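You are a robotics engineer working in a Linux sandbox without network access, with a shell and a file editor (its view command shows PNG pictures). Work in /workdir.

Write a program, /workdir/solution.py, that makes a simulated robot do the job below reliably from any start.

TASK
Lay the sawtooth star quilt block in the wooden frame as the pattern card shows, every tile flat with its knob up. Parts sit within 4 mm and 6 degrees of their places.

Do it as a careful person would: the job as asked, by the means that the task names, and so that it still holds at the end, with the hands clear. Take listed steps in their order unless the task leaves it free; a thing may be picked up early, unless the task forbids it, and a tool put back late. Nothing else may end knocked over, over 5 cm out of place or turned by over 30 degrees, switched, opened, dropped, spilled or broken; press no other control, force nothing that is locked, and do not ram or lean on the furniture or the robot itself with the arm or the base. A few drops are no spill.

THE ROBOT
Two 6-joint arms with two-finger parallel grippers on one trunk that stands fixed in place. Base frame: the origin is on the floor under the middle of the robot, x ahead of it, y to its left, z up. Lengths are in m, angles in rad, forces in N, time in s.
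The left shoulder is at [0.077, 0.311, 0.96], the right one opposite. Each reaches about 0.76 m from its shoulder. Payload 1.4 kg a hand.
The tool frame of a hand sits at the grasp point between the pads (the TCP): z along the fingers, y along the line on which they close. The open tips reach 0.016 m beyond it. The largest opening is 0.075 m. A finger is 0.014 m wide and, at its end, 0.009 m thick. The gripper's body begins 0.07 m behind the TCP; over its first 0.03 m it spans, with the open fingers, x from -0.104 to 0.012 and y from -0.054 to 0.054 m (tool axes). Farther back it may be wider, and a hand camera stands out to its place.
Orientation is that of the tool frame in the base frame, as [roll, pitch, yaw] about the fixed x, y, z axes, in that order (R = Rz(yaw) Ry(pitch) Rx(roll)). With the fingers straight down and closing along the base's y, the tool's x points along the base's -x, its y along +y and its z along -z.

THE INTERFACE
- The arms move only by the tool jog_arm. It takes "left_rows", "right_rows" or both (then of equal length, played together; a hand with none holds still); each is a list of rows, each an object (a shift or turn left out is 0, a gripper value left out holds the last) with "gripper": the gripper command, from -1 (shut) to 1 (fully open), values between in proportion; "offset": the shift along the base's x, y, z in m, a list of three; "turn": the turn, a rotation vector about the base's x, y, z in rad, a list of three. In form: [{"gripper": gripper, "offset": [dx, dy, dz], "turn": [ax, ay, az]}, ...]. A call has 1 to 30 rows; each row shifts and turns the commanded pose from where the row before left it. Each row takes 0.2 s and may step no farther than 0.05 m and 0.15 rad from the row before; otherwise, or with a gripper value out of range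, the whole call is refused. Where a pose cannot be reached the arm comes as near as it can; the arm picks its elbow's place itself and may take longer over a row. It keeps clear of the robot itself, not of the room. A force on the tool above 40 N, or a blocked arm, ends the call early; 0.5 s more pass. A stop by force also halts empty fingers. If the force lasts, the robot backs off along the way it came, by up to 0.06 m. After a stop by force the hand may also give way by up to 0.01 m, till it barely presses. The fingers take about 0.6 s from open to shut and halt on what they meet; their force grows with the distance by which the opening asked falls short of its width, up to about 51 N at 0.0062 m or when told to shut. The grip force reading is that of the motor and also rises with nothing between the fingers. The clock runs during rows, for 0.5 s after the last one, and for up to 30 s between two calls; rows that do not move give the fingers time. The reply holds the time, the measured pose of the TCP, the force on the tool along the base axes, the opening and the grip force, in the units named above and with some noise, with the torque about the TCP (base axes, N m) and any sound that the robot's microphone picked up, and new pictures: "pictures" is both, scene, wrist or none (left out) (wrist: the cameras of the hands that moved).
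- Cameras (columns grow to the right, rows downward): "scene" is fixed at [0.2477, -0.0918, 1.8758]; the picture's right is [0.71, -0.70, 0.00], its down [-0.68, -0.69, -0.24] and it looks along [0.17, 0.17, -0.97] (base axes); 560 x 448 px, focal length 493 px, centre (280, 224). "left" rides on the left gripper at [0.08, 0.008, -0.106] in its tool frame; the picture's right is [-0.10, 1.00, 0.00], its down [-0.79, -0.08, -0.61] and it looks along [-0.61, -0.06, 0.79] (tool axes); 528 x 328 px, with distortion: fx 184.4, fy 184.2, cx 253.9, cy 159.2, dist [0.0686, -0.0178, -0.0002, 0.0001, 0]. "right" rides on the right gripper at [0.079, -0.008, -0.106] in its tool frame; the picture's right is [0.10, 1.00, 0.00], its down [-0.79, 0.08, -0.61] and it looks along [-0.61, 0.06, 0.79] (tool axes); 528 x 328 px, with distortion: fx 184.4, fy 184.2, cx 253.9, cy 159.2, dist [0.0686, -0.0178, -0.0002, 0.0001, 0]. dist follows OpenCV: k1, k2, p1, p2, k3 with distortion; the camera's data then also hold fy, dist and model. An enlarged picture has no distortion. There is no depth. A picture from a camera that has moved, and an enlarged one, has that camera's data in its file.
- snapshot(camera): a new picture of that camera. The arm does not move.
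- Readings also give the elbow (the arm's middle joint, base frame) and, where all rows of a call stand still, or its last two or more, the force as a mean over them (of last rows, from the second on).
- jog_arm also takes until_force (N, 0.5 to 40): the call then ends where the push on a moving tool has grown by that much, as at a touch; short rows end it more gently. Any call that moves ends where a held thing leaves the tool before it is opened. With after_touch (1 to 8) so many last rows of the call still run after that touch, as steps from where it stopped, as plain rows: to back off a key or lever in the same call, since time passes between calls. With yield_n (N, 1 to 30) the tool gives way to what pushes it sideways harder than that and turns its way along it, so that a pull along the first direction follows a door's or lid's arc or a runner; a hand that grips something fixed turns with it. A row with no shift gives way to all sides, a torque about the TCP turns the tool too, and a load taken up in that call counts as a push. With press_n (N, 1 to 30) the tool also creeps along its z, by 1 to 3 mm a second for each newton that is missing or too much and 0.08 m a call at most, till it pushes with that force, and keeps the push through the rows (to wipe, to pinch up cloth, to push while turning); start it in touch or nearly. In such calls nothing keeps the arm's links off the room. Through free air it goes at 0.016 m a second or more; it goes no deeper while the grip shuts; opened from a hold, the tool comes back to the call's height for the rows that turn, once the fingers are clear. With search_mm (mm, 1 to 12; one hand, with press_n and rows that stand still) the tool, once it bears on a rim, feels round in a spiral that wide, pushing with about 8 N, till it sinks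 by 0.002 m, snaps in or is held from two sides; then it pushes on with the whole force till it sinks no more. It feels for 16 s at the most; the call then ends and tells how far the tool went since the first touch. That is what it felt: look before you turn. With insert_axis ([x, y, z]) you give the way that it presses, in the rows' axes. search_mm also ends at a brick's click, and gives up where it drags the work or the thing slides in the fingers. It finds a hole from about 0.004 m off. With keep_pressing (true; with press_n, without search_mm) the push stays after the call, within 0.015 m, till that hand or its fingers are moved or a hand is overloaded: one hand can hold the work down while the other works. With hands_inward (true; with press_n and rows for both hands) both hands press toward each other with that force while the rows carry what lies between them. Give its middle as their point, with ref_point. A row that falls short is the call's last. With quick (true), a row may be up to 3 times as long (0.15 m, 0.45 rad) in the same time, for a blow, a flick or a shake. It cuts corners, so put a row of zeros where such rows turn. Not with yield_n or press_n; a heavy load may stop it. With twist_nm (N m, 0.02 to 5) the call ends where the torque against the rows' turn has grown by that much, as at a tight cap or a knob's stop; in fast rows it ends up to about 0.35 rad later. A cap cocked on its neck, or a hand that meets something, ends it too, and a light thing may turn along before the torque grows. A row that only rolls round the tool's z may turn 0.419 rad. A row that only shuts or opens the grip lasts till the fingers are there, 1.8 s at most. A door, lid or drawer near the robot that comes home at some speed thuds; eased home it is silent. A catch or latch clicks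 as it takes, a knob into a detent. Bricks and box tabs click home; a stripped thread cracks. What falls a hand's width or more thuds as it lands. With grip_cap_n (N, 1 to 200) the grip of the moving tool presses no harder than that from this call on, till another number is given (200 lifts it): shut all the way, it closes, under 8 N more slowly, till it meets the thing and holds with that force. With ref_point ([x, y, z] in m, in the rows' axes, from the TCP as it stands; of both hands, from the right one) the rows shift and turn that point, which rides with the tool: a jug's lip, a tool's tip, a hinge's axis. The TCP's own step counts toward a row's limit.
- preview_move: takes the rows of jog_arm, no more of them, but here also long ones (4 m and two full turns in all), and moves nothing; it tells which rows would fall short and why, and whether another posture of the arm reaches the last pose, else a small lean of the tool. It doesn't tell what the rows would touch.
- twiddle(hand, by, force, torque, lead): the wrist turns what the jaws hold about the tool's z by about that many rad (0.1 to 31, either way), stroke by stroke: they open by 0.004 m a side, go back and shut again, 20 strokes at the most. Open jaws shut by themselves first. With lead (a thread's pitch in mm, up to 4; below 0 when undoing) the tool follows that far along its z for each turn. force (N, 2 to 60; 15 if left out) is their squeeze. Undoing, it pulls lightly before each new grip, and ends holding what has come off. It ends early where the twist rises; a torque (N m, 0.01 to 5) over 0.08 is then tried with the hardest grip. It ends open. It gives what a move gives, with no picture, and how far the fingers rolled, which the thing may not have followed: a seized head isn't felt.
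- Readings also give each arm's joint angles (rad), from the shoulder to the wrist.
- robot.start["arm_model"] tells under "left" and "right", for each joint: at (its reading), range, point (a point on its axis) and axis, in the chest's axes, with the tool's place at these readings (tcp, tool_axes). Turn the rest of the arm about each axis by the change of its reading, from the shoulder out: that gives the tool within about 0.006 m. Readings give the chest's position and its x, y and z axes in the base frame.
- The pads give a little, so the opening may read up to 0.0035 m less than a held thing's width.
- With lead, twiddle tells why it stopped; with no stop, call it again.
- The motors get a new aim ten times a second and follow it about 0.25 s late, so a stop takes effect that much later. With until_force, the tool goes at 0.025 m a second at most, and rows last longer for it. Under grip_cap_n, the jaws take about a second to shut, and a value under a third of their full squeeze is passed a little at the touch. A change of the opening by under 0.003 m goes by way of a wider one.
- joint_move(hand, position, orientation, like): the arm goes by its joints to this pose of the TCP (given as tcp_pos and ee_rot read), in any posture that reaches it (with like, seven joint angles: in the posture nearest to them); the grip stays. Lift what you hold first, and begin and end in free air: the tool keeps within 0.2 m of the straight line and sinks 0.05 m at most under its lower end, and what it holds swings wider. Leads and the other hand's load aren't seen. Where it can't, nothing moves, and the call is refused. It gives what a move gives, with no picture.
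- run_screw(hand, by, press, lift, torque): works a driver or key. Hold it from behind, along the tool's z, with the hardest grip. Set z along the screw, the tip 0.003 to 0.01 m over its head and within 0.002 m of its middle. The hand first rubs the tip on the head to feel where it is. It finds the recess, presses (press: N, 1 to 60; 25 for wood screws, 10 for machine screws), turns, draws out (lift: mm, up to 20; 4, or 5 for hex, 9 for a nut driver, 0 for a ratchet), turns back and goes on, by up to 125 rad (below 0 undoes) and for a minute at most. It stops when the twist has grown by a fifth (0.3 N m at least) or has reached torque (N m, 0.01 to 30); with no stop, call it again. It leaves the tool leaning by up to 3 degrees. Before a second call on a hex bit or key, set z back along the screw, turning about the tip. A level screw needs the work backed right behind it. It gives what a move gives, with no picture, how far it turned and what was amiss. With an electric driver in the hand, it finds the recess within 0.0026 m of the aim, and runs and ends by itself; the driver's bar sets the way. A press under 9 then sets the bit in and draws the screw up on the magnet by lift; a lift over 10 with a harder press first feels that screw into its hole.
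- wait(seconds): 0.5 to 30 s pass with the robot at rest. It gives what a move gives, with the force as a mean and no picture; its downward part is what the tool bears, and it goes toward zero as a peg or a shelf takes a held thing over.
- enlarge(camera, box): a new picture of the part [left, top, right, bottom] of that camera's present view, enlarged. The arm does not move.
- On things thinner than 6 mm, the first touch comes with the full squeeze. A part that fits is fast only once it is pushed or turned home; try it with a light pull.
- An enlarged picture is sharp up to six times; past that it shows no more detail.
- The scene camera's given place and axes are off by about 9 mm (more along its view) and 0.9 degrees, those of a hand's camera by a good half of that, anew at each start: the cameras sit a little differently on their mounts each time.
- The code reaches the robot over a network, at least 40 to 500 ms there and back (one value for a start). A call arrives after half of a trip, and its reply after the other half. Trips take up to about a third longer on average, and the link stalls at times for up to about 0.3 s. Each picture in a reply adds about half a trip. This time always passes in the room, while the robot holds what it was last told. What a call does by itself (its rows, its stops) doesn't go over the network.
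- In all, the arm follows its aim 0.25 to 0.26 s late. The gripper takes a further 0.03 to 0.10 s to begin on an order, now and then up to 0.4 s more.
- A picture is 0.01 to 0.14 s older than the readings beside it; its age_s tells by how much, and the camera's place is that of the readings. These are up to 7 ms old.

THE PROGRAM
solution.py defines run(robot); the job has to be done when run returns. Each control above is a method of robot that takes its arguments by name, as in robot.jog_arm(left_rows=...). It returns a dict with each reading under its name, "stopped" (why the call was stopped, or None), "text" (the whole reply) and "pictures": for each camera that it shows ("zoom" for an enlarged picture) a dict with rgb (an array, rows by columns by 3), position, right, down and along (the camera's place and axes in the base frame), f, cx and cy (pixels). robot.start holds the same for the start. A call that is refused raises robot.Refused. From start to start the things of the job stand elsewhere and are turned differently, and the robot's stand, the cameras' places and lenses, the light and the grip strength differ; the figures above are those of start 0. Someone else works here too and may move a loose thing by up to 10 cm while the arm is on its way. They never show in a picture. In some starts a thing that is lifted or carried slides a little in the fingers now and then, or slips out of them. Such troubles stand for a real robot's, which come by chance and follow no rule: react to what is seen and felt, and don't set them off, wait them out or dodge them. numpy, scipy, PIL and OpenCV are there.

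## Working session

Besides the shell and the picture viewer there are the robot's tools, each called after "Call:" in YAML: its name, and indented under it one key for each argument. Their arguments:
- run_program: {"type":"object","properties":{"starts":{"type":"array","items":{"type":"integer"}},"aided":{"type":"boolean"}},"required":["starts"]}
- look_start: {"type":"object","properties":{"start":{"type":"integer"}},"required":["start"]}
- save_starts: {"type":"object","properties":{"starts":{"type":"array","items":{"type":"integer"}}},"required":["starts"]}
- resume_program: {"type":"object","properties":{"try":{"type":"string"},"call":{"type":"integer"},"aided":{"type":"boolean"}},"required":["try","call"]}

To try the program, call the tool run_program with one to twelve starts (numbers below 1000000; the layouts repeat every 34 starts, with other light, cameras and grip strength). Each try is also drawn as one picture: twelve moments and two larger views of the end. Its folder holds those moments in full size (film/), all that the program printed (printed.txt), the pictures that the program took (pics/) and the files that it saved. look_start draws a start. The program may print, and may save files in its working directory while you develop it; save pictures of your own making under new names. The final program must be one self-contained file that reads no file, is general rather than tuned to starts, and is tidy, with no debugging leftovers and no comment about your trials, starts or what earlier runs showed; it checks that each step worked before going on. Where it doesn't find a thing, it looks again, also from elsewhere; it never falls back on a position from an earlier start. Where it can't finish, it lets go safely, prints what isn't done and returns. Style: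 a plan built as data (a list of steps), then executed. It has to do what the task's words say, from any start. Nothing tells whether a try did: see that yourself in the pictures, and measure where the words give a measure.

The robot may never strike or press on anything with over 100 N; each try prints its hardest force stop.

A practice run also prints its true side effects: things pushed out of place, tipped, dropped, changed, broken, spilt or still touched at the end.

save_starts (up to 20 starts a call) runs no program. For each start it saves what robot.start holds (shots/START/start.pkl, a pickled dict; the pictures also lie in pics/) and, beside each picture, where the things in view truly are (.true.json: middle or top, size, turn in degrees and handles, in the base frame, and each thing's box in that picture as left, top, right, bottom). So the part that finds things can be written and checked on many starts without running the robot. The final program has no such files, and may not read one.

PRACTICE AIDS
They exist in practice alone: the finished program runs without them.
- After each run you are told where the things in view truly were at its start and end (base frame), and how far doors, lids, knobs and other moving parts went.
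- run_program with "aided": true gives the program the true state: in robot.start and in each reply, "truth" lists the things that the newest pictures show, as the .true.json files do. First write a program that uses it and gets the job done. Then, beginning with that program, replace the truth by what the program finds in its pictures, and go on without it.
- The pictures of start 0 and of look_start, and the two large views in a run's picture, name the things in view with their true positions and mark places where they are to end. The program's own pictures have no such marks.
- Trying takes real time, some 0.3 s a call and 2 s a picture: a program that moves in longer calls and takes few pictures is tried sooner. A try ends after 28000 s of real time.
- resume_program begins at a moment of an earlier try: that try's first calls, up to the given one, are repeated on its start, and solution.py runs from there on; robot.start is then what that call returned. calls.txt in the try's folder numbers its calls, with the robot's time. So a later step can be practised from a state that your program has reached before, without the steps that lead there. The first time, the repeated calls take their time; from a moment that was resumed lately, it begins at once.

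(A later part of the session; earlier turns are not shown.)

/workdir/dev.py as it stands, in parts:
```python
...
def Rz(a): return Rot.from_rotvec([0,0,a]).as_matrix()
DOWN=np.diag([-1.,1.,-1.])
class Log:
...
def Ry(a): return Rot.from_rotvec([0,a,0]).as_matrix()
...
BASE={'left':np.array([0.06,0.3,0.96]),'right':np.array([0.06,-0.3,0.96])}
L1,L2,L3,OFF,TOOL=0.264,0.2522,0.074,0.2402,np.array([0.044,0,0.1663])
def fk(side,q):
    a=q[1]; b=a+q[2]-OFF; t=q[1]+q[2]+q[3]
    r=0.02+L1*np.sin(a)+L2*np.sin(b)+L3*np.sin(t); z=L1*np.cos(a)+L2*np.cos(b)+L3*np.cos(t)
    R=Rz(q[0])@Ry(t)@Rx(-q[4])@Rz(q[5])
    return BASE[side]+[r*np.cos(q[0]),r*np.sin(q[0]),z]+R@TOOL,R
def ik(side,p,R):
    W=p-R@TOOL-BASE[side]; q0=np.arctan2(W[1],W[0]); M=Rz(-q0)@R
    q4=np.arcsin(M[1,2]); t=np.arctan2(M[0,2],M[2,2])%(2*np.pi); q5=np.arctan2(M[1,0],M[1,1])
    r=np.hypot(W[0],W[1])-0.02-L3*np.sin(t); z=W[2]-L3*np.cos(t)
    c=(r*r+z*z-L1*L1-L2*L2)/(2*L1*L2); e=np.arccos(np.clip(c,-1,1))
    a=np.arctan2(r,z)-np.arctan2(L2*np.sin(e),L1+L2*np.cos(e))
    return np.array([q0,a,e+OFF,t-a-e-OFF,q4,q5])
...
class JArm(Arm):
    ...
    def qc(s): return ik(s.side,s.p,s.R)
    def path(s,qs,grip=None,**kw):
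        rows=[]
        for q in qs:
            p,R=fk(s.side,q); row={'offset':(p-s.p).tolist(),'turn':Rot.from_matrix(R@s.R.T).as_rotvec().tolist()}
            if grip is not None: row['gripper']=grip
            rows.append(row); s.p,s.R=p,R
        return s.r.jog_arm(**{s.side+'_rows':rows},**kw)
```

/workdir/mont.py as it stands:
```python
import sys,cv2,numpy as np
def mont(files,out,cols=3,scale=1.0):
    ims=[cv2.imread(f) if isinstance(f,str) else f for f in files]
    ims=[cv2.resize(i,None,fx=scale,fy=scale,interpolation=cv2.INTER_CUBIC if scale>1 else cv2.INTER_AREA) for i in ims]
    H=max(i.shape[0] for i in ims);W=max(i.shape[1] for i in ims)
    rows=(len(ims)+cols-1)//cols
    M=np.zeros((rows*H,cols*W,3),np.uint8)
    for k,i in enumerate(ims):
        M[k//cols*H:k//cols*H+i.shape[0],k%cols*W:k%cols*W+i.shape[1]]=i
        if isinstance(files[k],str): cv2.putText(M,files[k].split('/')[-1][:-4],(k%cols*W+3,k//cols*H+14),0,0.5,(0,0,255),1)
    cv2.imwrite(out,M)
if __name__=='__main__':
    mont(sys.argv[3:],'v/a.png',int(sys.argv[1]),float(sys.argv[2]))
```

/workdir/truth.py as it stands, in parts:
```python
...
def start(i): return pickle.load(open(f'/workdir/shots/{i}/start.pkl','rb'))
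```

```bash
cd /workdir; cat >> dev.py <<'EOF'

BAND=np.array([0.007,0.034,0.014,0.022,0.017,0.015]); MID=np.array([0,-0.005,0,0,0,0])
LO=np.array([-2.3,-1.4,0.36,-1.47,-1.4,-1.98]); HI=np.array([2.3,2.0,2.9,1.47,1.4,1.98])
HANDPTS=np.array([[0,0,0.016],[0.095,0,-0.106],[-0.104,0.054,-0.07],[-0.104,-0.054,-0.07],[0.012,0.054,-0.07],[0.012,-0.054,-0.07]])
def lowest(side,q):
    p,R=fk(side,q); return (HANDPTS@R.T+p)[:,2].min()
def tryik(side,p,R):
    q=ik(side,np.array(p),R); p2,_=fk(side,q)
    return q if np.linalg.norm(p2-p)<1e-4 and (q>LO).all() and (q<HI).all() else None
class MArm(JArm):
    moves=None
    def sync(s,q):
        p,R=fk(s.side,q)
        s.r.joint_move(hand=s.side,position=p.tolist(),orientation=Rot.from_matrix(R).as_euler('xyz').tolist()); s.p,s.R=p,R; s.moves=[]
    def move(s,goal,floor=None,grip=None,**kw):
        q0=s.q(); u=np.linspace(0,1,60); P=q0+(goal-q0)*u[:,None]
        if floor is not None:
            za,zb=lowest(s.side,q0),lowest(s.side,goal)
            for k in range(1,59):
                want=min(floor,za+u[k]*0.5,zb+(1-u[k])*0.5)
                for _ in range(3):
                    d=want-lowest(s.side,P[k])
                    if d>0: P[k,1]-=d/0.4
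        F=[fk(s.side,q) for q in P]
        ds=[max(np.linalg.norm(a[0]-b[0])/0.034,np.linalg.norm(Rot.from_matrix(a[1]@b[1].T).as_rotvec())/0.105) for a,b in zip(F,F[1:])]
        S=np.r_[0,np.cumsum(ds)]; L=S[-1]
        v=[0.25,0.6]; n=int(np.ceil(max(L-0.85-0.5,0))); v=np.array([0.5]+[1]*n+[0.6,0.25]); t=np.cumsum(v)/v.sum()*L
        Q=np.array([np.interp(t,S,P[:,j]) for j in range(6)]).T
        d=np.diff(np.vstack([q0,Q]),axis=0); A=Q+MID+BAND*np.clip(d/0.0003,-1,1)
        A=np.vstack([A,A[-1]])
        out=[]; prev=s.qc()
        for a in A:
            pa,Ra=fk(s.side,prev); pb,Rb=fk(s.side,a)
            m=int(max(np.linalg.norm(pa-pb)/0.049,np.linalg.norm(Rot.from_matrix(Ra@Rb.T).as_rotvec())/0.147))+1
            out+=[prev+(a-prev)*(i+1)/m for i in range(m)]; prev=a
        while out:
            r=s.path(out[:30],grip=grip,**kw); out=out[30:]
        s.moves.append(dict(q0=q0,goal=goal,last=d[-1],aim=s.qc(),q=s.q(),stopped=r['stopped'],side=s.side))
        return r
    def relax(s,**kw): return s.path([s.q()+MID],**kw)
def rest(side):
    return np.array([0.6 if side=='left' else -0.6,0.1,1.75,1.29,0,0])
def toolR(heading,tilt): return Rz(heading)@Ry(-tilt)@DOWN
EOF
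cat > solution.py <<'EOF'
import sys; sys.path.insert(0,'/workdir')
from dev import *
def run(robot):
    robot=Log(robot); data=[]
    t0=time.time()
    rng=np.random.default_rng(int(abs(robot.start['left_tcp_pos'][1])*1e4))
    truth=robot.start['truth']; fr=np.array(truth[0]['centre'])
    arms={s:MArm(robot,s) for s in ('left','right')}
    for s in arms: arms[s].sync(rest(s))
    def shot(a,tag,box,**kw):
        r=robot.enlarge(camera=a.side,box=box)
        data.append(dict(tag=tag,side=a.side,q=a.q(),pic=r['pictures']['zoom'],width=robot.last[a.side+'_gripper_width'],last=a.moves[-1]['last'],**kw))
    r=robot.snapshot(camera='scene'); data.append(dict(tag='scene',pic=r['pictures']['scene']))
    for side,a in arms.items():
        sg=1 if side=='left' else -1
        for az,tilt in ((0.25,0.35),(-0.45,0.35)):
            q=ik(side,BASE[side]+Rz(sg*az)@[0.36,0,0.0],toolR(sg*az,tilt))
            a.move(q,grip=1); a.relax(); shot(a,'survey',[0,0,528,328])
        shot(a,'open',[134,60,374,210])
        a.relax(grip=-1); a.relax(); shot(a,'shut',[134,60,374,210])
        n=0
        for _ in range(3000):
            p=fr+[*rng.uniform(-0.07,0.07,2),rng.choice([0.06,0.07,0.09,0.15])]
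            az=np.arctan2(*(p-BASE[side])[1::-1]); R=toolR(az+rng.uniform(-1.9,1.9),rng.uniform(-0.15,0.65))
            q=tryik(side,p,R)
            if q is None: continue
            a.move(q,floor=0.81,grip=-0.63); a.relax(); shot(a,'frame',[104,10,404,196]); n+=1
            if n==9: break
        T=[t for t in truth if 'tile' in t['name'] and (t['centre'][1]>0)==(sg>0)]
        T.sort(key=lambda t:-t['tilt']+rng.uniform(0,20))
        for t in T[:5]:
            for _ in range(2000):
                p=np.array(t['centre'])+[0,0,0.065]
                az=np.arctan2(*(p-BASE[side])[1::-1]); R=toolR(az+rng.uniform(-1.9,1.9),rng.uniform(-0.1,0.1+_*0.001))
                q=tryik(side,p,R)
                if q is not None and lowest(side,q)>0.79: break
            else: continue
            a.move(q,floor=0.82,grip=-0.1); a.relax(); shot(a,'tile',[154,30,354,154],truth=t)
        a.move(rest(side),floor=0.85)
    pickle.dump(dict(data=data,truth=truth,moves=arms['left'].moves+arms['right'].moves),open('data.pkl','wb'))
    print(t0,time.time()-t0,[m['stopped'] for a in arms.values() for m in a.moves if m['stopped']])
EOF
```

```text
(no output)
```

Call:
run_program:
  starts: [0,3,15,26,32,21]
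  aided: true

```text
start 0: the program ran to its end; ended at 158 s after 109 calls; force stops 0; side effects: none; picture: runs/007_start0/film.png
truly, at the start (base frame, m): quilt block frame middle [0.42, 0.06, 0.755], turned -90.0 degrees; square tile middle [0.402, 0.397, 0.76], turned 10.0 degrees; square tile middle [0.395, -0.123, 0.76], turned -106.0 degrees; square tile middle [0.652, 0.231, 0.752], turned 115.0 degrees; square tile middle [0.678, -0.104, 0.752], turned -46.0 degrees; large triangle tile middle [0.588, 0.434, 0.754], turned -72.0 degrees; large triangle tile middle [0.315, -0.288, 0.759], turned -79.0 degrees; large triangle tile middle [0.532, 0.246, 0.76], turned -107.0 degrees; large triangle tile middle [0.567, -0.236, 0.76], turned -93.0 degrees; small triangle tile middle [0.309, 0.403, 0.76], turned -18.0 degrees; small triangle tile middle [0.643, -0.014, 0.752], turned 152.0 degrees; small triangle tile middle [0.406, 0.311, 0.76], turned 2.0 degrees; small triangle tile middle [0.496, -0.199, 0.76], turned -58.0 degrees; small triangle tile middle [0.485, -0.108, 0.76], turned -175.0 degrees; small triangle tile middle [0.647, 0.337, 0.752], turned -71.0 degrees; small triangle tile middle [0.44, -0.327, 0.752], turned -37.0 degrees
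truly, at the end (base frame, m): quilt block frame middle [0.468, 0.044, 0.755], turned -89.0 degrees; square tile middle [0.402, 0.397, 0.76], turned 10.0 degrees; square tile middle [0.395, -0.123, 0.76], turned -106.0 degrees; square tile middle [0.652, 0.231, 0.752], turned 115.0 degrees; square tile middle [0.678, -0.104, 0.752], turned -46.0 degrees; large triangle tile middle [0.588, 0.434, 0.754], turned -72.0 degrees; large triangle tile middle [0.315, -0.288, 0.759], turned -79.0 degrees; large triangle tile middle [0.532, 0.246, 0.76], turned -107.0 degrees; large triangle tile middle [0.567, -0.236, 0.76], turned -93.0 degrees; small triangle tile middle [0.309, 0.403, 0.76], turned -18.0 degrees; small triangle tile middle [0.643, -0.014, 0.752], turned 152.0 degrees; small triangle tile middle [0.406, 0.311, 0.76], turned 2.0 degrees; small triangle tile middle [0.496, -0.199, 0.76], turned -58.0 degrees; small triangle tile middle [0.485, -0.108, 0.76], turned -175.0 degrees; small triangle tile middle [0.647, 0.337, 0.752], turned -71.0 degrees; small triangle tile middle [0.44, -0.327, 0.752], turned -37.0 degrees
1797850425.0077977 178.45786428451538 []

start 3: the program ran to its end; ended at 177 s after 111 calls; force stops 0; side effects: none; picture: runs/007_start3/film.png
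truly, at the start (base frame, m): quilt block frame middle [0.42, 0.01, 0.755], turned -90.0 degrees; square tile middle [0.394, 0.272, 0.76], turned -165.0 degrees; square tile middle [0.461, -0.265, 0.76], turned -90.0 degrees; square tile middle [0.474, 0.374, 0.756], turned 69.0 degrees; square tile middle [0.662, -0.321, 0.752], turned 21.0 degrees; large triangle tile middle [0.605, 0.082, 0.759], turned -178.0 degrees; large triangle tile middle [0.257, -0.213, 0.755], turned 132.0 degrees; large triangle tile middle [0.64, 0.201, 0.752], turned 110.0 degrees; large triangle tile middle [0.551, -0.265, 0.76], turned 94.0 degrees; small triangle tile middle [0.364, 0.38, 0.752], turned 65.0 degrees; small triangle tile middle [0.394, -0.202, 0.76], turned -17.0 degrees; small triangle tile middle [0.297, 0.32, 0.76], turned 96.0 degrees; small triangle tile middle [0.481, -0.345, 0.755], turned -21.0 degrees; small triangle tile middle [0.525, -0.171, 0.76], turned 112.0 degrees; small triangle tile middle [0.568, 0.376, 0.752], turned 175.0 degrees; small triangle tile middle [0.651, -0.191, 0.752], turned 126.0 degrees
truly, at the end (base frame, m): quilt block frame middle [0.42, 0.01, 0.755], turned -90.0 degrees; square tile middle [0.394, 0.272, 0.76], turned -165.0 degrees; square tile middle [0.461, -0.265, 0.76], turned -90.0 degrees; square tile middle [0.474, 0.374, 0.756], turned 69.0 degrees; square tile middle [0.662, -0.321, 0.752], turned 21.0 degrees; large triangle tile middle [0.605, 0.082, 0.759], turned -178.0 degrees; large triangle tile middle [0.257, -0.213, 0.755], turned 132.0 degrees; large triangle tile middle [0.64, 0.201, 0.752], turned 110.0 degrees; large triangle tile middle [0.551, -0.265, 0.76], turned 94.0 degrees; small triangle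 tile middle [0.364, 0.38, 0.752], turned 65.0 degrees; small triangle tile middle [0.394, -0.202, 0.76], turned -17.0 degrees; small triangle tile middle [0.297, 0.32, 0.76], turned 96.0 degrees; small triangle tile middle [0.481, -0.345, 0.755], turned -21.0 degrees; small triangle tile middle [0.525, -0.171, 0.76], turned 112.0 degrees; small triangle tile middle [0.568, 0.376, 0.752], turned 175.0 degrees; small triangle tile middle [0.651, -0.191, 0.752], turned 126.0 degrees
1797850384.458148 211.0336229801178 []

start 15: the program ran to its end; ended at 213 s after 111 calls; force stops 0; side effects: none; picture: runs/007_start15/film.png
truly, at the start (base frame, m): quilt block frame middle [0.42, 0.01, 0.755], turned -90.0 degrees; square tile middle [0.568, 0.277, 0.76], turned -29.0 degrees; square tile middle [0.462, -0.343, 0.757], turned 80.0 degrees; square tile middle [0.634, 0.096, 0.752], turned 179.0 degrees; square tile middle [0.432, -0.267, 0.76], turned -168.0 degrees; large triangle tile middle [0.474, 0.376, 0.755], turned -90.0 degrees; large triangle tile middle [0.637, -0.192, 0.754], turned -179.0 degrees; large triangle tile middle [0.569, 0.188, 0.76], turned 136.0 degrees; large triangle tile middle [0.566, -0.316, 0.76], turned 42.0 degrees; small triangle tile middle [0.413, 0.288, 0.76], turned -11.0 degrees; small triangle tile middle [0.361, -0.157, 0.76], turned -96.0 degrees; small triangle tile middle [0.58, -0.031, 0.76], turned -79.0 degrees; small triangle tile middle [0.26, -0.261, 0.756], turned -91.0 degrees; small triangle tile middle [0.248, -0.098, 0.752], turned -57.0 degrees; small triangle tile middle [0.459, 0.191, 0.76], turned 20.0 degrees; small triangle tile middle [0.485, -0.167, 0.76], turned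 70.0 degrees
truly, at the end (base frame, m): quilt block frame middle [0.42, 0.01, 0.755], turned -90.0 degrees; square tile middle [0.568, 0.277, 0.76], turned -29.0 degrees; square tile middle [0.462, -0.343, 0.757], turned 80.0 degrees; square tile middle [0.634, 0.096, 0.752], turned 179.0 degrees; square tile middle [0.432, -0.267, 0.76], turned -168.0 degrees; large triangle tile middle [0.474, 0.376, 0.755], turned -90.0 degrees; large triangle tile middle [0.637, -0.192, 0.754], turned -179.0 degrees; large triangle tile middle [0.569, 0.188, 0.76], turned 136.0 degrees; large triangle tile middle [0.566, -0.316, 0.76], turned 42.0 degrees; small triangle tile middle [0.413, 0.288, 0.76], turned -11.0 degrees; small triangle tile middle [0.361, -0.157, 0.76], turned -96.0 degrees; small triangle tile middle [0.58, -0.031, 0.76], turned -79.0 degrees; small triangle tile middle [0.26, -0.261, 0.756], turned -91.0 degrees; small triangle tile middle [0.248, -0.098, 0.752], turned -57.0 degrees; small triangle tile middle [0.459, 0.191, 0.76], turned 20.0 degrees; small triangle tile middle [0.485, -0.167, 0.76], turned 70.0 degrees
1797850385.5789275 232.2747676372528 []

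start 26: the program ran to its end; ended at 172 s after 108 calls; force stops 0; side effects: none; picture: runs/007_start26/film.png
truly, at the start (base frame, m): quilt block frame middle [0.52, -0.09, 0.755], turned -90.0 degrees; square tile middle [0.371, -0.138, 0.758], turned 82.0 degrees; square tile middle [0.774, -0.264, 0.752], turned 87.0 degrees; square tile middle [0.557, 0.247, 0.76], turned 134.0 degrees; square tile middle [0.547, -0.285, 0.76], turned 5.0 degrees; large triangle tile middle [0.54, 0.095, 0.76], turned 164.0 degrees; large triangle tile middle [0.381, -0.418, 0.761], turned -63.0 degrees; large triangle tile middle [0.735, 0.051, 0.752], turned 130.0 degrees; large triangle tile middle [0.651, -0.365, 0.76], turned 94.0 degrees; small triangle tile middle [0.353, 0.172, 0.751], turned -151.0 degrees; small triangle tile middle [0.751, -0.12, 0.752], turned 110.0 degrees; small triangle tile middle [0.668, -0.155, 0.76], turned 162.0 degrees; small triangle tile middle [0.739, -0.425, 0.752], turned 6.0 degrees; small triangle tile middle [0.536, -0.449, 0.757], turned -22.0 degrees; small triangle tile middle [0.369, 0.013, 0.758], turned -173.0 degrees; small triangle tile middle [0.474, -0.285, 0.76], turned 72.0 degrees
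truly, at the end (base frame, m): quilt block frame middle [0.52, -0.09, 0.755], turned -90.0 degrees; square tile middle [0.371, -0.138, 0.758], turned 82.0 degrees; square tile middle [0.774, -0.264, 0.752], turned 87.0 degrees; square tile middle [0.557, 0.247, 0.76], turned 134.0 degrees; square tile middle [0.547, -0.285, 0.76], turned 5.0 degrees; large triangle tile middle [0.54, 0.095, 0.76], turned 164.0 degrees; large triangle tile middle [0.381, -0.418, 0.761], turned -63.0 degrees; large triangle tile middle [0.735, 0.051, 0.752], turned 130.0 degrees; large triangle tile middle [0.651, -0.365, 0.76], turned 94.0 degrees; small triangle tile middle [0.353, 0.172, 0.751], turned -151.0 degrees; small triangle tile middle [0.751, -0.12, 0.752], turned 110.0 degrees; small triangle tile middle [0.668, -0.155, 0.76], turned 162.0 degrees; small triangle tile middle [0.739, -0.425, 0.752], turned 6.0 degrees; small triangle tile middle [0.536, -0.449, 0.757], turned -22.0 degrees; small triangle tile middle [0.369, 0.013, 0.758], turned -173.0 degrees; small triangle tile middle [0.474, -0.285, 0.76], turned 72.0 degrees
1797850386.525591 209.64601707458496 ['stopped in row 13 (left hand): the arm was blocked; the commanded pose is now the measured one']

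start 32: the program ran to its end; ended at 153 s after 109 calls; force stops 0; side effects: none; picture: runs/007_start32/film.png
truly, at the start (base frame, m): quilt block frame middle [0.37, 0.01, 0.755], turned -90.0 degrees; square tile middle [0.346, 0.355, 0.759], turned 5.0 degrees; square tile middle [0.469, -0.15, 0.76], turned -8.0 degrees; square tile middle [0.492, 0.313, 0.76], turned 66.0 degrees; square tile middle [0.558, -0.153, 0.758], turned 102.0 degrees; large triangle tile middle [0.563, 0.141, 0.757], turned 104.0 degrees; large triangle tile middle [0.268, -0.351, 0.755], turned 149.0 degrees; large triangle tile middle [0.593, -0.062, 0.752], turned 89.0 degrees; large triangle tile middle [0.541, -0.29, 0.76], turned -152.0 degrees; small triangle tile middle [0.285, 0.162, 0.76], turned -80.0 degrees; small triangle tile middle [0.36, -0.162, 0.76], turned 10.0 degrees; small triangle tile middle [0.264, 0.294, 0.76], turned 178.0 degrees; small triangle tile middle [0.434, -0.337, 0.759], turned 26.0 degrees; small triangle tile middle [0.214, -0.155, 0.758], turned 73.0 degrees; small triangle tile middle [0.578, 0.285, 0.751], turned 154.0 degrees; small triangle tile middle [0.612, 0.047, 0.752], turned -172.0 degrees
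truly, at the end (base frame, m): quilt block frame middle [0.37, 0.01, 0.755], turned -90.0 degrees; square tile middle [0.346, 0.355, 0.759], turned 5.0 degrees; square tile middle [0.469, -0.15, 0.76], turned -8.0 degrees; square tile middle [0.492, 0.313, 0.76], turned 66.0 degrees; square tile middle [0.558, -0.153, 0.758], turned 102.0 degrees; large triangle tile middle [0.563, 0.141, 0.757], turned 104.0 degrees; large triangle tile middle [0.268, -0.351, 0.755], turned 149.0 degrees; large triangle tile middle [0.593, -0.062, 0.752], turned 89.0 degrees; large triangle tile middle [0.541, -0.29, 0.76], turned -152.0 degrees; small triangle tile middle [0.285, 0.162, 0.76], turned -80.0 degrees; small triangle tile middle [0.36, -0.162, 0.76], turned 10.0 degrees; small triangle tile middle [0.264, 0.294, 0.76], turned 178.0 degrees; small triangle tile middle [0.434, -0.337, 0.759], turned 26.0 degrees; small triangle tile middle [0.214, -0.155, 0.758], turned 73.0 degrees; small triangle tile middle [0.612, 0.047, 0.752], turned -172.0 degrees; small triangle tile middle [0.341, 0.249, 0.76], turned 41.0 degrees
1797850433.238053 166.6441593170166 []

start 21: the program ran to its end; ended at 219 s after 113 calls; force stops 0; side effects: none; picture: runs/007_start21/film.png
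truly, at the start (base frame, m): quilt block frame middle [0.47, -0.04, 0.755], turned -90.0 degrees; square tile middle [0.326, 0.191, 0.759], turned 28.0 degrees; square tile middle [0.595, -0.352, 0.76], turned -40.0 degrees; square tile middle [0.535, 0.252, 0.76], turned -159.0 degrees; square tile middle [0.667, -0.19, 0.757], turned 3.0 degrees; large triangle tile middle [0.532, 0.353, 0.752], turned -18.0 degrees; large triangle tile middle [0.337, -0.32, 0.76], turned 56.0 degrees; large triangle tile middle [0.659, 0.128, 0.759], turned 114.0 degrees; large triangle tile middle [0.678, 0.023, 0.754], turned 154.0 degrees; small triangle tile middle [0.308, 0.304, 0.75], turned -168.0 degrees; small triangle tile middle [0.518, -0.419, 0.752], turned -144.0 degrees; small triangle tile middle [0.468, 0.244, 0.76], turned -174.0 degrees; small triangle tile middle [0.526, -0.237, 0.76], turned -177.0 degrees; small triangle tile middle [0.426, -0.21, 0.76], turned 4.0 degrees; small triangle tile middle [0.462, 0.13, 0.76], turned 160.0 degrees; small triangle tile middle [0.714, -0.295, 0.752], turned 140.0 degrees
truly, at the end (base frame, m): quilt block frame middle [0.47, -0.04, 0.755], turned -90.0 degrees; square tile middle [0.326, 0.191, 0.759], turned 28.0 degrees; square tile middle [0.595, -0.352, 0.76], turned -40.0 degrees; square tile middle [0.535, 0.252, 0.76], turned -159.0 degrees; square tile middle [0.667, -0.19, 0.757], turned 3.0 degrees; large triangle tile middle [0.532, 0.353, 0.752], turned -18.0 degrees; large triangle tile middle [0.337, -0.32, 0.76], turned 56.0 degrees; large triangle tile middle [0.659, 0.128, 0.759], turned 114.0 degrees; large triangle tile middle [0.678, 0.023, 0.754], turned 154.0 degrees; small triangle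 tile middle [0.308, 0.304, 0.75], turned -168.0 degrees; small triangle tile middle [0.518, -0.419, 0.752], turned -144.0 degrees; small triangle tile middle [0.468, 0.244, 0.76], turned -174.0 degrees; small triangle tile middle [0.526, -0.237, 0.76], turned -177.0 degrees; small triangle tile middle [0.426, -0.21, 0.76], turned 4.0 degrees; small triangle tile middle [0.462, 0.13, 0.76], turned 160.0 degrees; small triangle tile middle [0.714, -0.295, 0.752], turned 140.0 degrees
1797850380.8556898 236.60239148139954 []
```

```bash
cd /workdir
python3 - <<'EOF'
from dev import *
import cv2
from mont import mont
D=pickle.load(open('runs/007_start26/data.pkl','rb'))
for m in D['moves']:
    if m['stopped']: print(m, fk('left',m['q']), fk('left',m['goal'])[0], fk('left',m['q0'])[0])
ims=[]
for st in (3,26,32):
    D=pickle.load(open(f'runs/007_start{st}/data.pkl','rb'))['data']
    L=[d for d in D if d['tag']=='survey'][1:3]+[d for d in D if d['tag']=='shut'][:1]
    ims+=[d['pic']['rgb'][...,::-1] for d in L]
mont(ims,'v/a.png',3)
EOF
```

```text
{'q0': array([-0.6236,  0.8378,  1.2664,  0.4527, -0.2065,  0.2883]), 'goal': array([-0.7031,  1.3079,  0.402 ,  1.0934,  0.2822, -0.6694]), 'last': array([-0.0009,  0.0191, -0.0099,  0.0073,  0.0056, -0.011 ]), 'aim': array([-0.7101,  1.3369,  0.388 ,  1.1154,  0.2992, -0.6844]), 'q': array([-0.6996,  1.3133,  0.432 ,  1.0929,  0.2844, -0.67  ]), 'stopped': 'stopped in row 13 (left hand): the arm was blocked; the commanded pose is now the measured one', 'side': 'left'} (array([ 0.5063, -0.0489,  0.8032]), array([[-0.9163, -0.0192,  0.4001],
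       [-0.0079,  0.9995,  0.03  ],
       [-0.4004,  0.0244, -0.916 ]])) [ 0.5104 -0.0554  0.815 ] [ 0.4974 -0.0416  0.8409]
```

View /workdir/v/a.png

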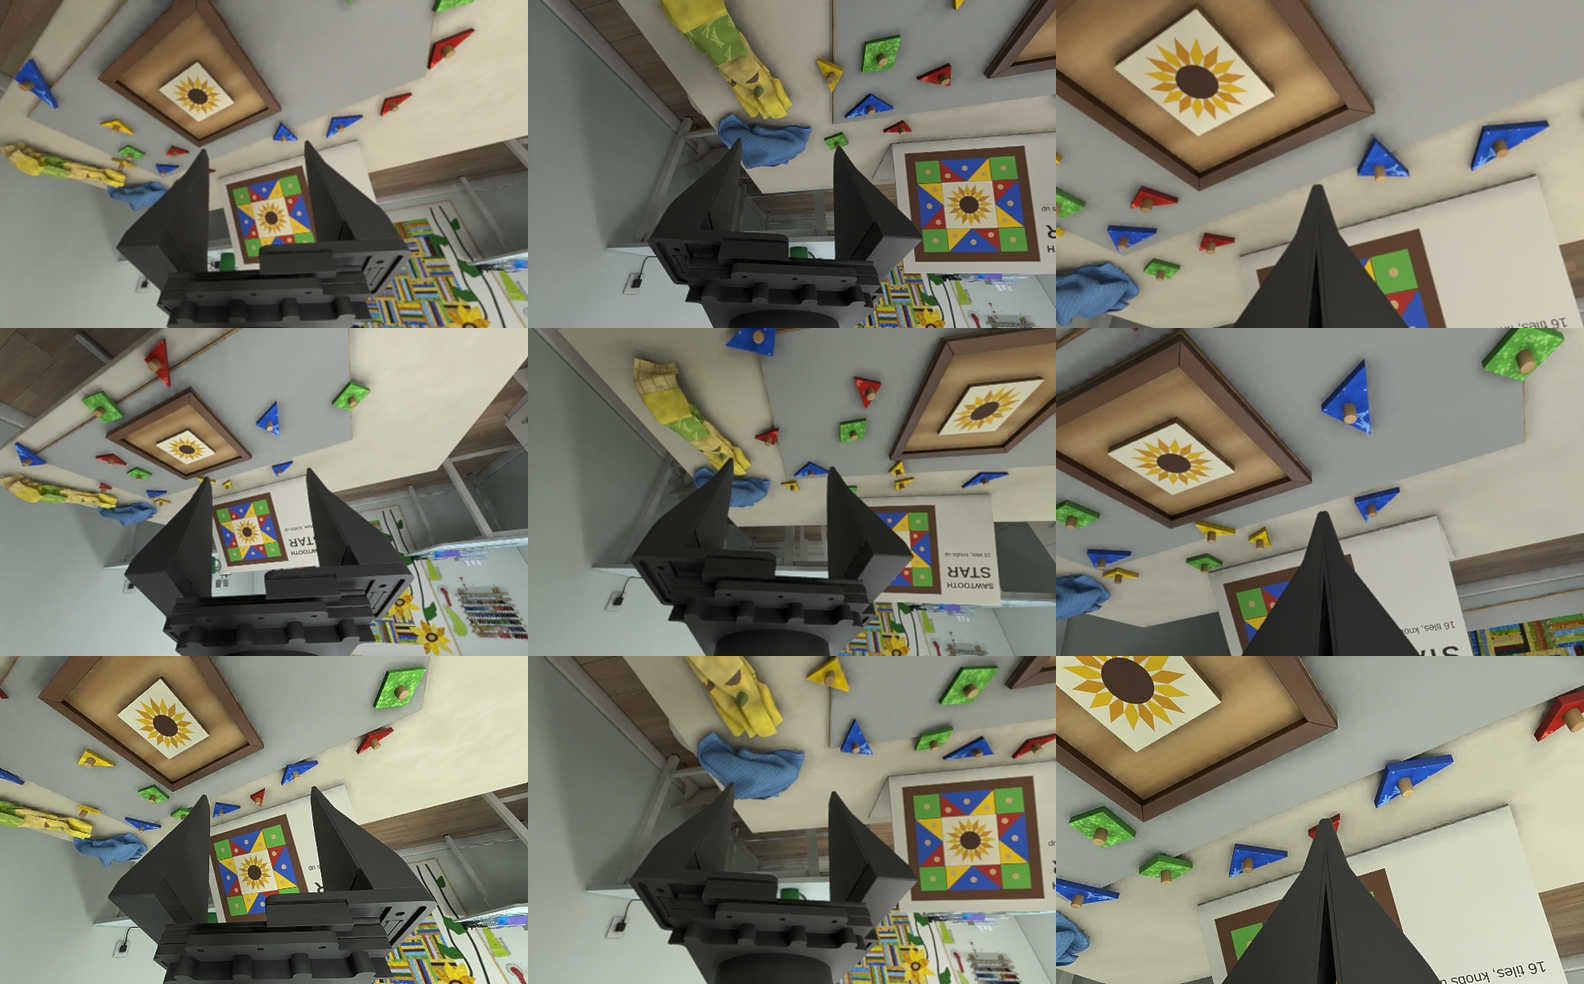

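```bash
cd /workdir; cat > ana3.py <<'EOF'
from dev import *
np.set_printoptions(precision=1)
def loads(q):
    a=q[1]; b=a+q[2]-OFF; t=q[1]+q[2]+q[3]
    return np.array([1,np.sin(a),np.sin(b),np.sin(t)])
ALL=[]
for st in (0,3,15,26,32,21):
    M=pickle.load(open(f'runs/007_start{st}/data.pkl','rb'))['moves']
    for side in ('left','right'):
        S=[m for m in M if m['side']==side]
        out=[]
        for j in range(6):
            for s in (1,-1):
                e=[(m['aim']-m['q'])[j]*1000 for m in S if m['last'][j]*s>0.001 and abs(m['goal'][j]-m['q0'][j])>0.06]
                out.append(f'{np.mean(e):5.1f}±{np.std(e):3.1f}' if e else '-')
        print(st,side[0],' '.join(out))
    ALL+=M
for j in range(6):
  for s in (1,-1):
    S=[m for m in ALL if m['last'][j]*s>0.001 and abs(m['goal'][j]-m['q0'][j])>0.06]
    X=np.array([np.r_[loads(m['q']),m['last'][j]*100] for m in S]); y=np.array([(m['aim']-m['q'])[j]*1000 for m in S])
    c=np.linalg.lstsq(X,y,rcond=None)[0]; print(j,s,len(S),c,y.std().round(1),(y-X@c).std().round(1))
E=np.array([fk(m['side'],m['q'])[0]-fk(m['side'],m['goal'])[0] for m in ALL])*1000
print(E.mean(0),E.std(0),abs(E).max(0))
EOF
python3 ana3.py
```

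```text
0 l   5.8±2.8  -6.0±1.6  24.5±7.3 -35.9±3.8  14.0±3.8 -23.6±4.8  21.0±6.7 -22.1±3.3  15.0±2.9 -14.2±1.1  17.2±2.5 -17.0±2.3
0 r   6.1±1.9  -6.7±1.8  23.0±6.5 -28.4±7.7  14.7±4.9 -18.1±14.1  17.1±5.0 -19.4±4.7  16.6±1.7 -18.4±2.7  15.7±2.1 -16.6±1.3
3 l   7.6±2.0  -6.1±2.4  24.8±9.3 -32.7±5.8   9.1±4.8 -22.8±17.5  27.4±7.9 -20.9±6.0  19.3±1.0 -20.5±2.5  18.6±2.7 -15.5±3.2
3 r   7.6±1.4  -8.4±2.1  25.6±5.4 -34.5±5.1  15.7±4.1 -18.8±3.8  17.9±2.6 -22.8±4.6  21.7±0.3 -20.0±1.5  11.2±2.5 -13.8±3.1
15 l   5.6±1.9  -4.0±3.4  28.5±3.9 -32.7±4.5  12.4±7.0 -25.3±4.2  18.3±4.4 -18.7±4.0  16.2±0.6 -17.7±3.1  20.1±2.6 -17.4±1.8
15 r   7.7±1.6  -8.2±3.4  20.2±9.5 -30.2±9.1  18.2±5.2 -10.7±11.2  14.5±4.0 -22.7±4.2  15.5±1.5 -15.0±0.3  17.1±3.5 -16.2±2.6
26 l  -1.1±4.5 -11.7±3.9  31.0±12.7 -30.4±12.3   0.9±26.5 -43.0±23.4  21.5±9.0 -36.4±9.5  24.4±8.9 -16.7±8.4   2.6±7.1 -29.0±7.4
26 r   0.7±3.8  -8.8±3.1  55.4±22.4 -16.8±8.4  17.3±12.0 -50.4±43.7   2.2±14.0 -32.5±26.2  25.1±5.6 -11.2±1.2  28.0±4.7  -7.6±1.6
32 l   5.2±2.1  -6.7±1.7  25.2±7.9 -35.1±3.1  11.3±4.6 -31.3±11.2  26.6±4.3 -21.4±3.9  16.1±2.5 -13.5±2.5  13.8±2.1 -15.7±2.2
32 r   6.0±1.9  -6.3±3.1  23.9±5.5 -30.7±0.0  15.8±3.4 -23.6±4.4  17.2±3.4 -21.4±3.0  18.8±3.2 -19.5±2.2  16.0±3.2 -19.7±3.0
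21 l   9.0±2.9  -9.5±1.5  29.2±11.4 -27.6±6.1   9.6±3.4 -28.9±13.7  21.1±3.6 -23.0±3.9  19.6±3.4 -21.0±1.7  18.6±2.6 -16.2±2.8
21 r   7.7±2.2  -5.9±1.8  27.2±6.9 -31.3±4.8  14.2±3.4 -21.6±6.7  20.9±4.4 -24.9±2.8  14.2±2.5 -19.0±2.5  16.1±1.9 -14.2±2.5
0 1 77 [ 6.2 -0.3  0.5 -3.5 -0.2] 3.8 3.7
0 -1 78 [ -0.3   4.9 -11.5  -0.8  -2. ] 3.3 3.1
1 1 118 [ 4.1 18.5  9.7 16.4  0.2] 13.4 11.4
1 -1 40 [-27.1 -12.9  -0.1   6.3  -1.9] 8.7 7.8
2 1 82 [ -2.9 -18.1  26.4   8.   -0.4] 9.4 8.7
2 -1 86 [ 57.5  -8.4 -80.3 -26.   -5.5] 20.7 19.1
3 1 83 [ 7.6  0.6 12.5  2.2 -1.8] 8.6 8.5
3 -1 82 [-23.2   3.8   2.6  -6.7   3.2] 10.5 10.0
4 1 60 [14.7  2.7 -1.2  7.4  4. ] 5.1 4.4
4 -1 54 [-10.3  -1.7  -6.6   0.2  -0. ] 4.3 4.3
5 1 87 [17.8  5.3 -4.1 -3.5 -0.2] 6.4 6.3
5 -1 83 [-4.7 -4.  -7.6  5.7  1.6] 5.7 5.3
[-1.7  0.4 -0.8] [2.1 2.4 4. ] [11.  13.  18.2]
```

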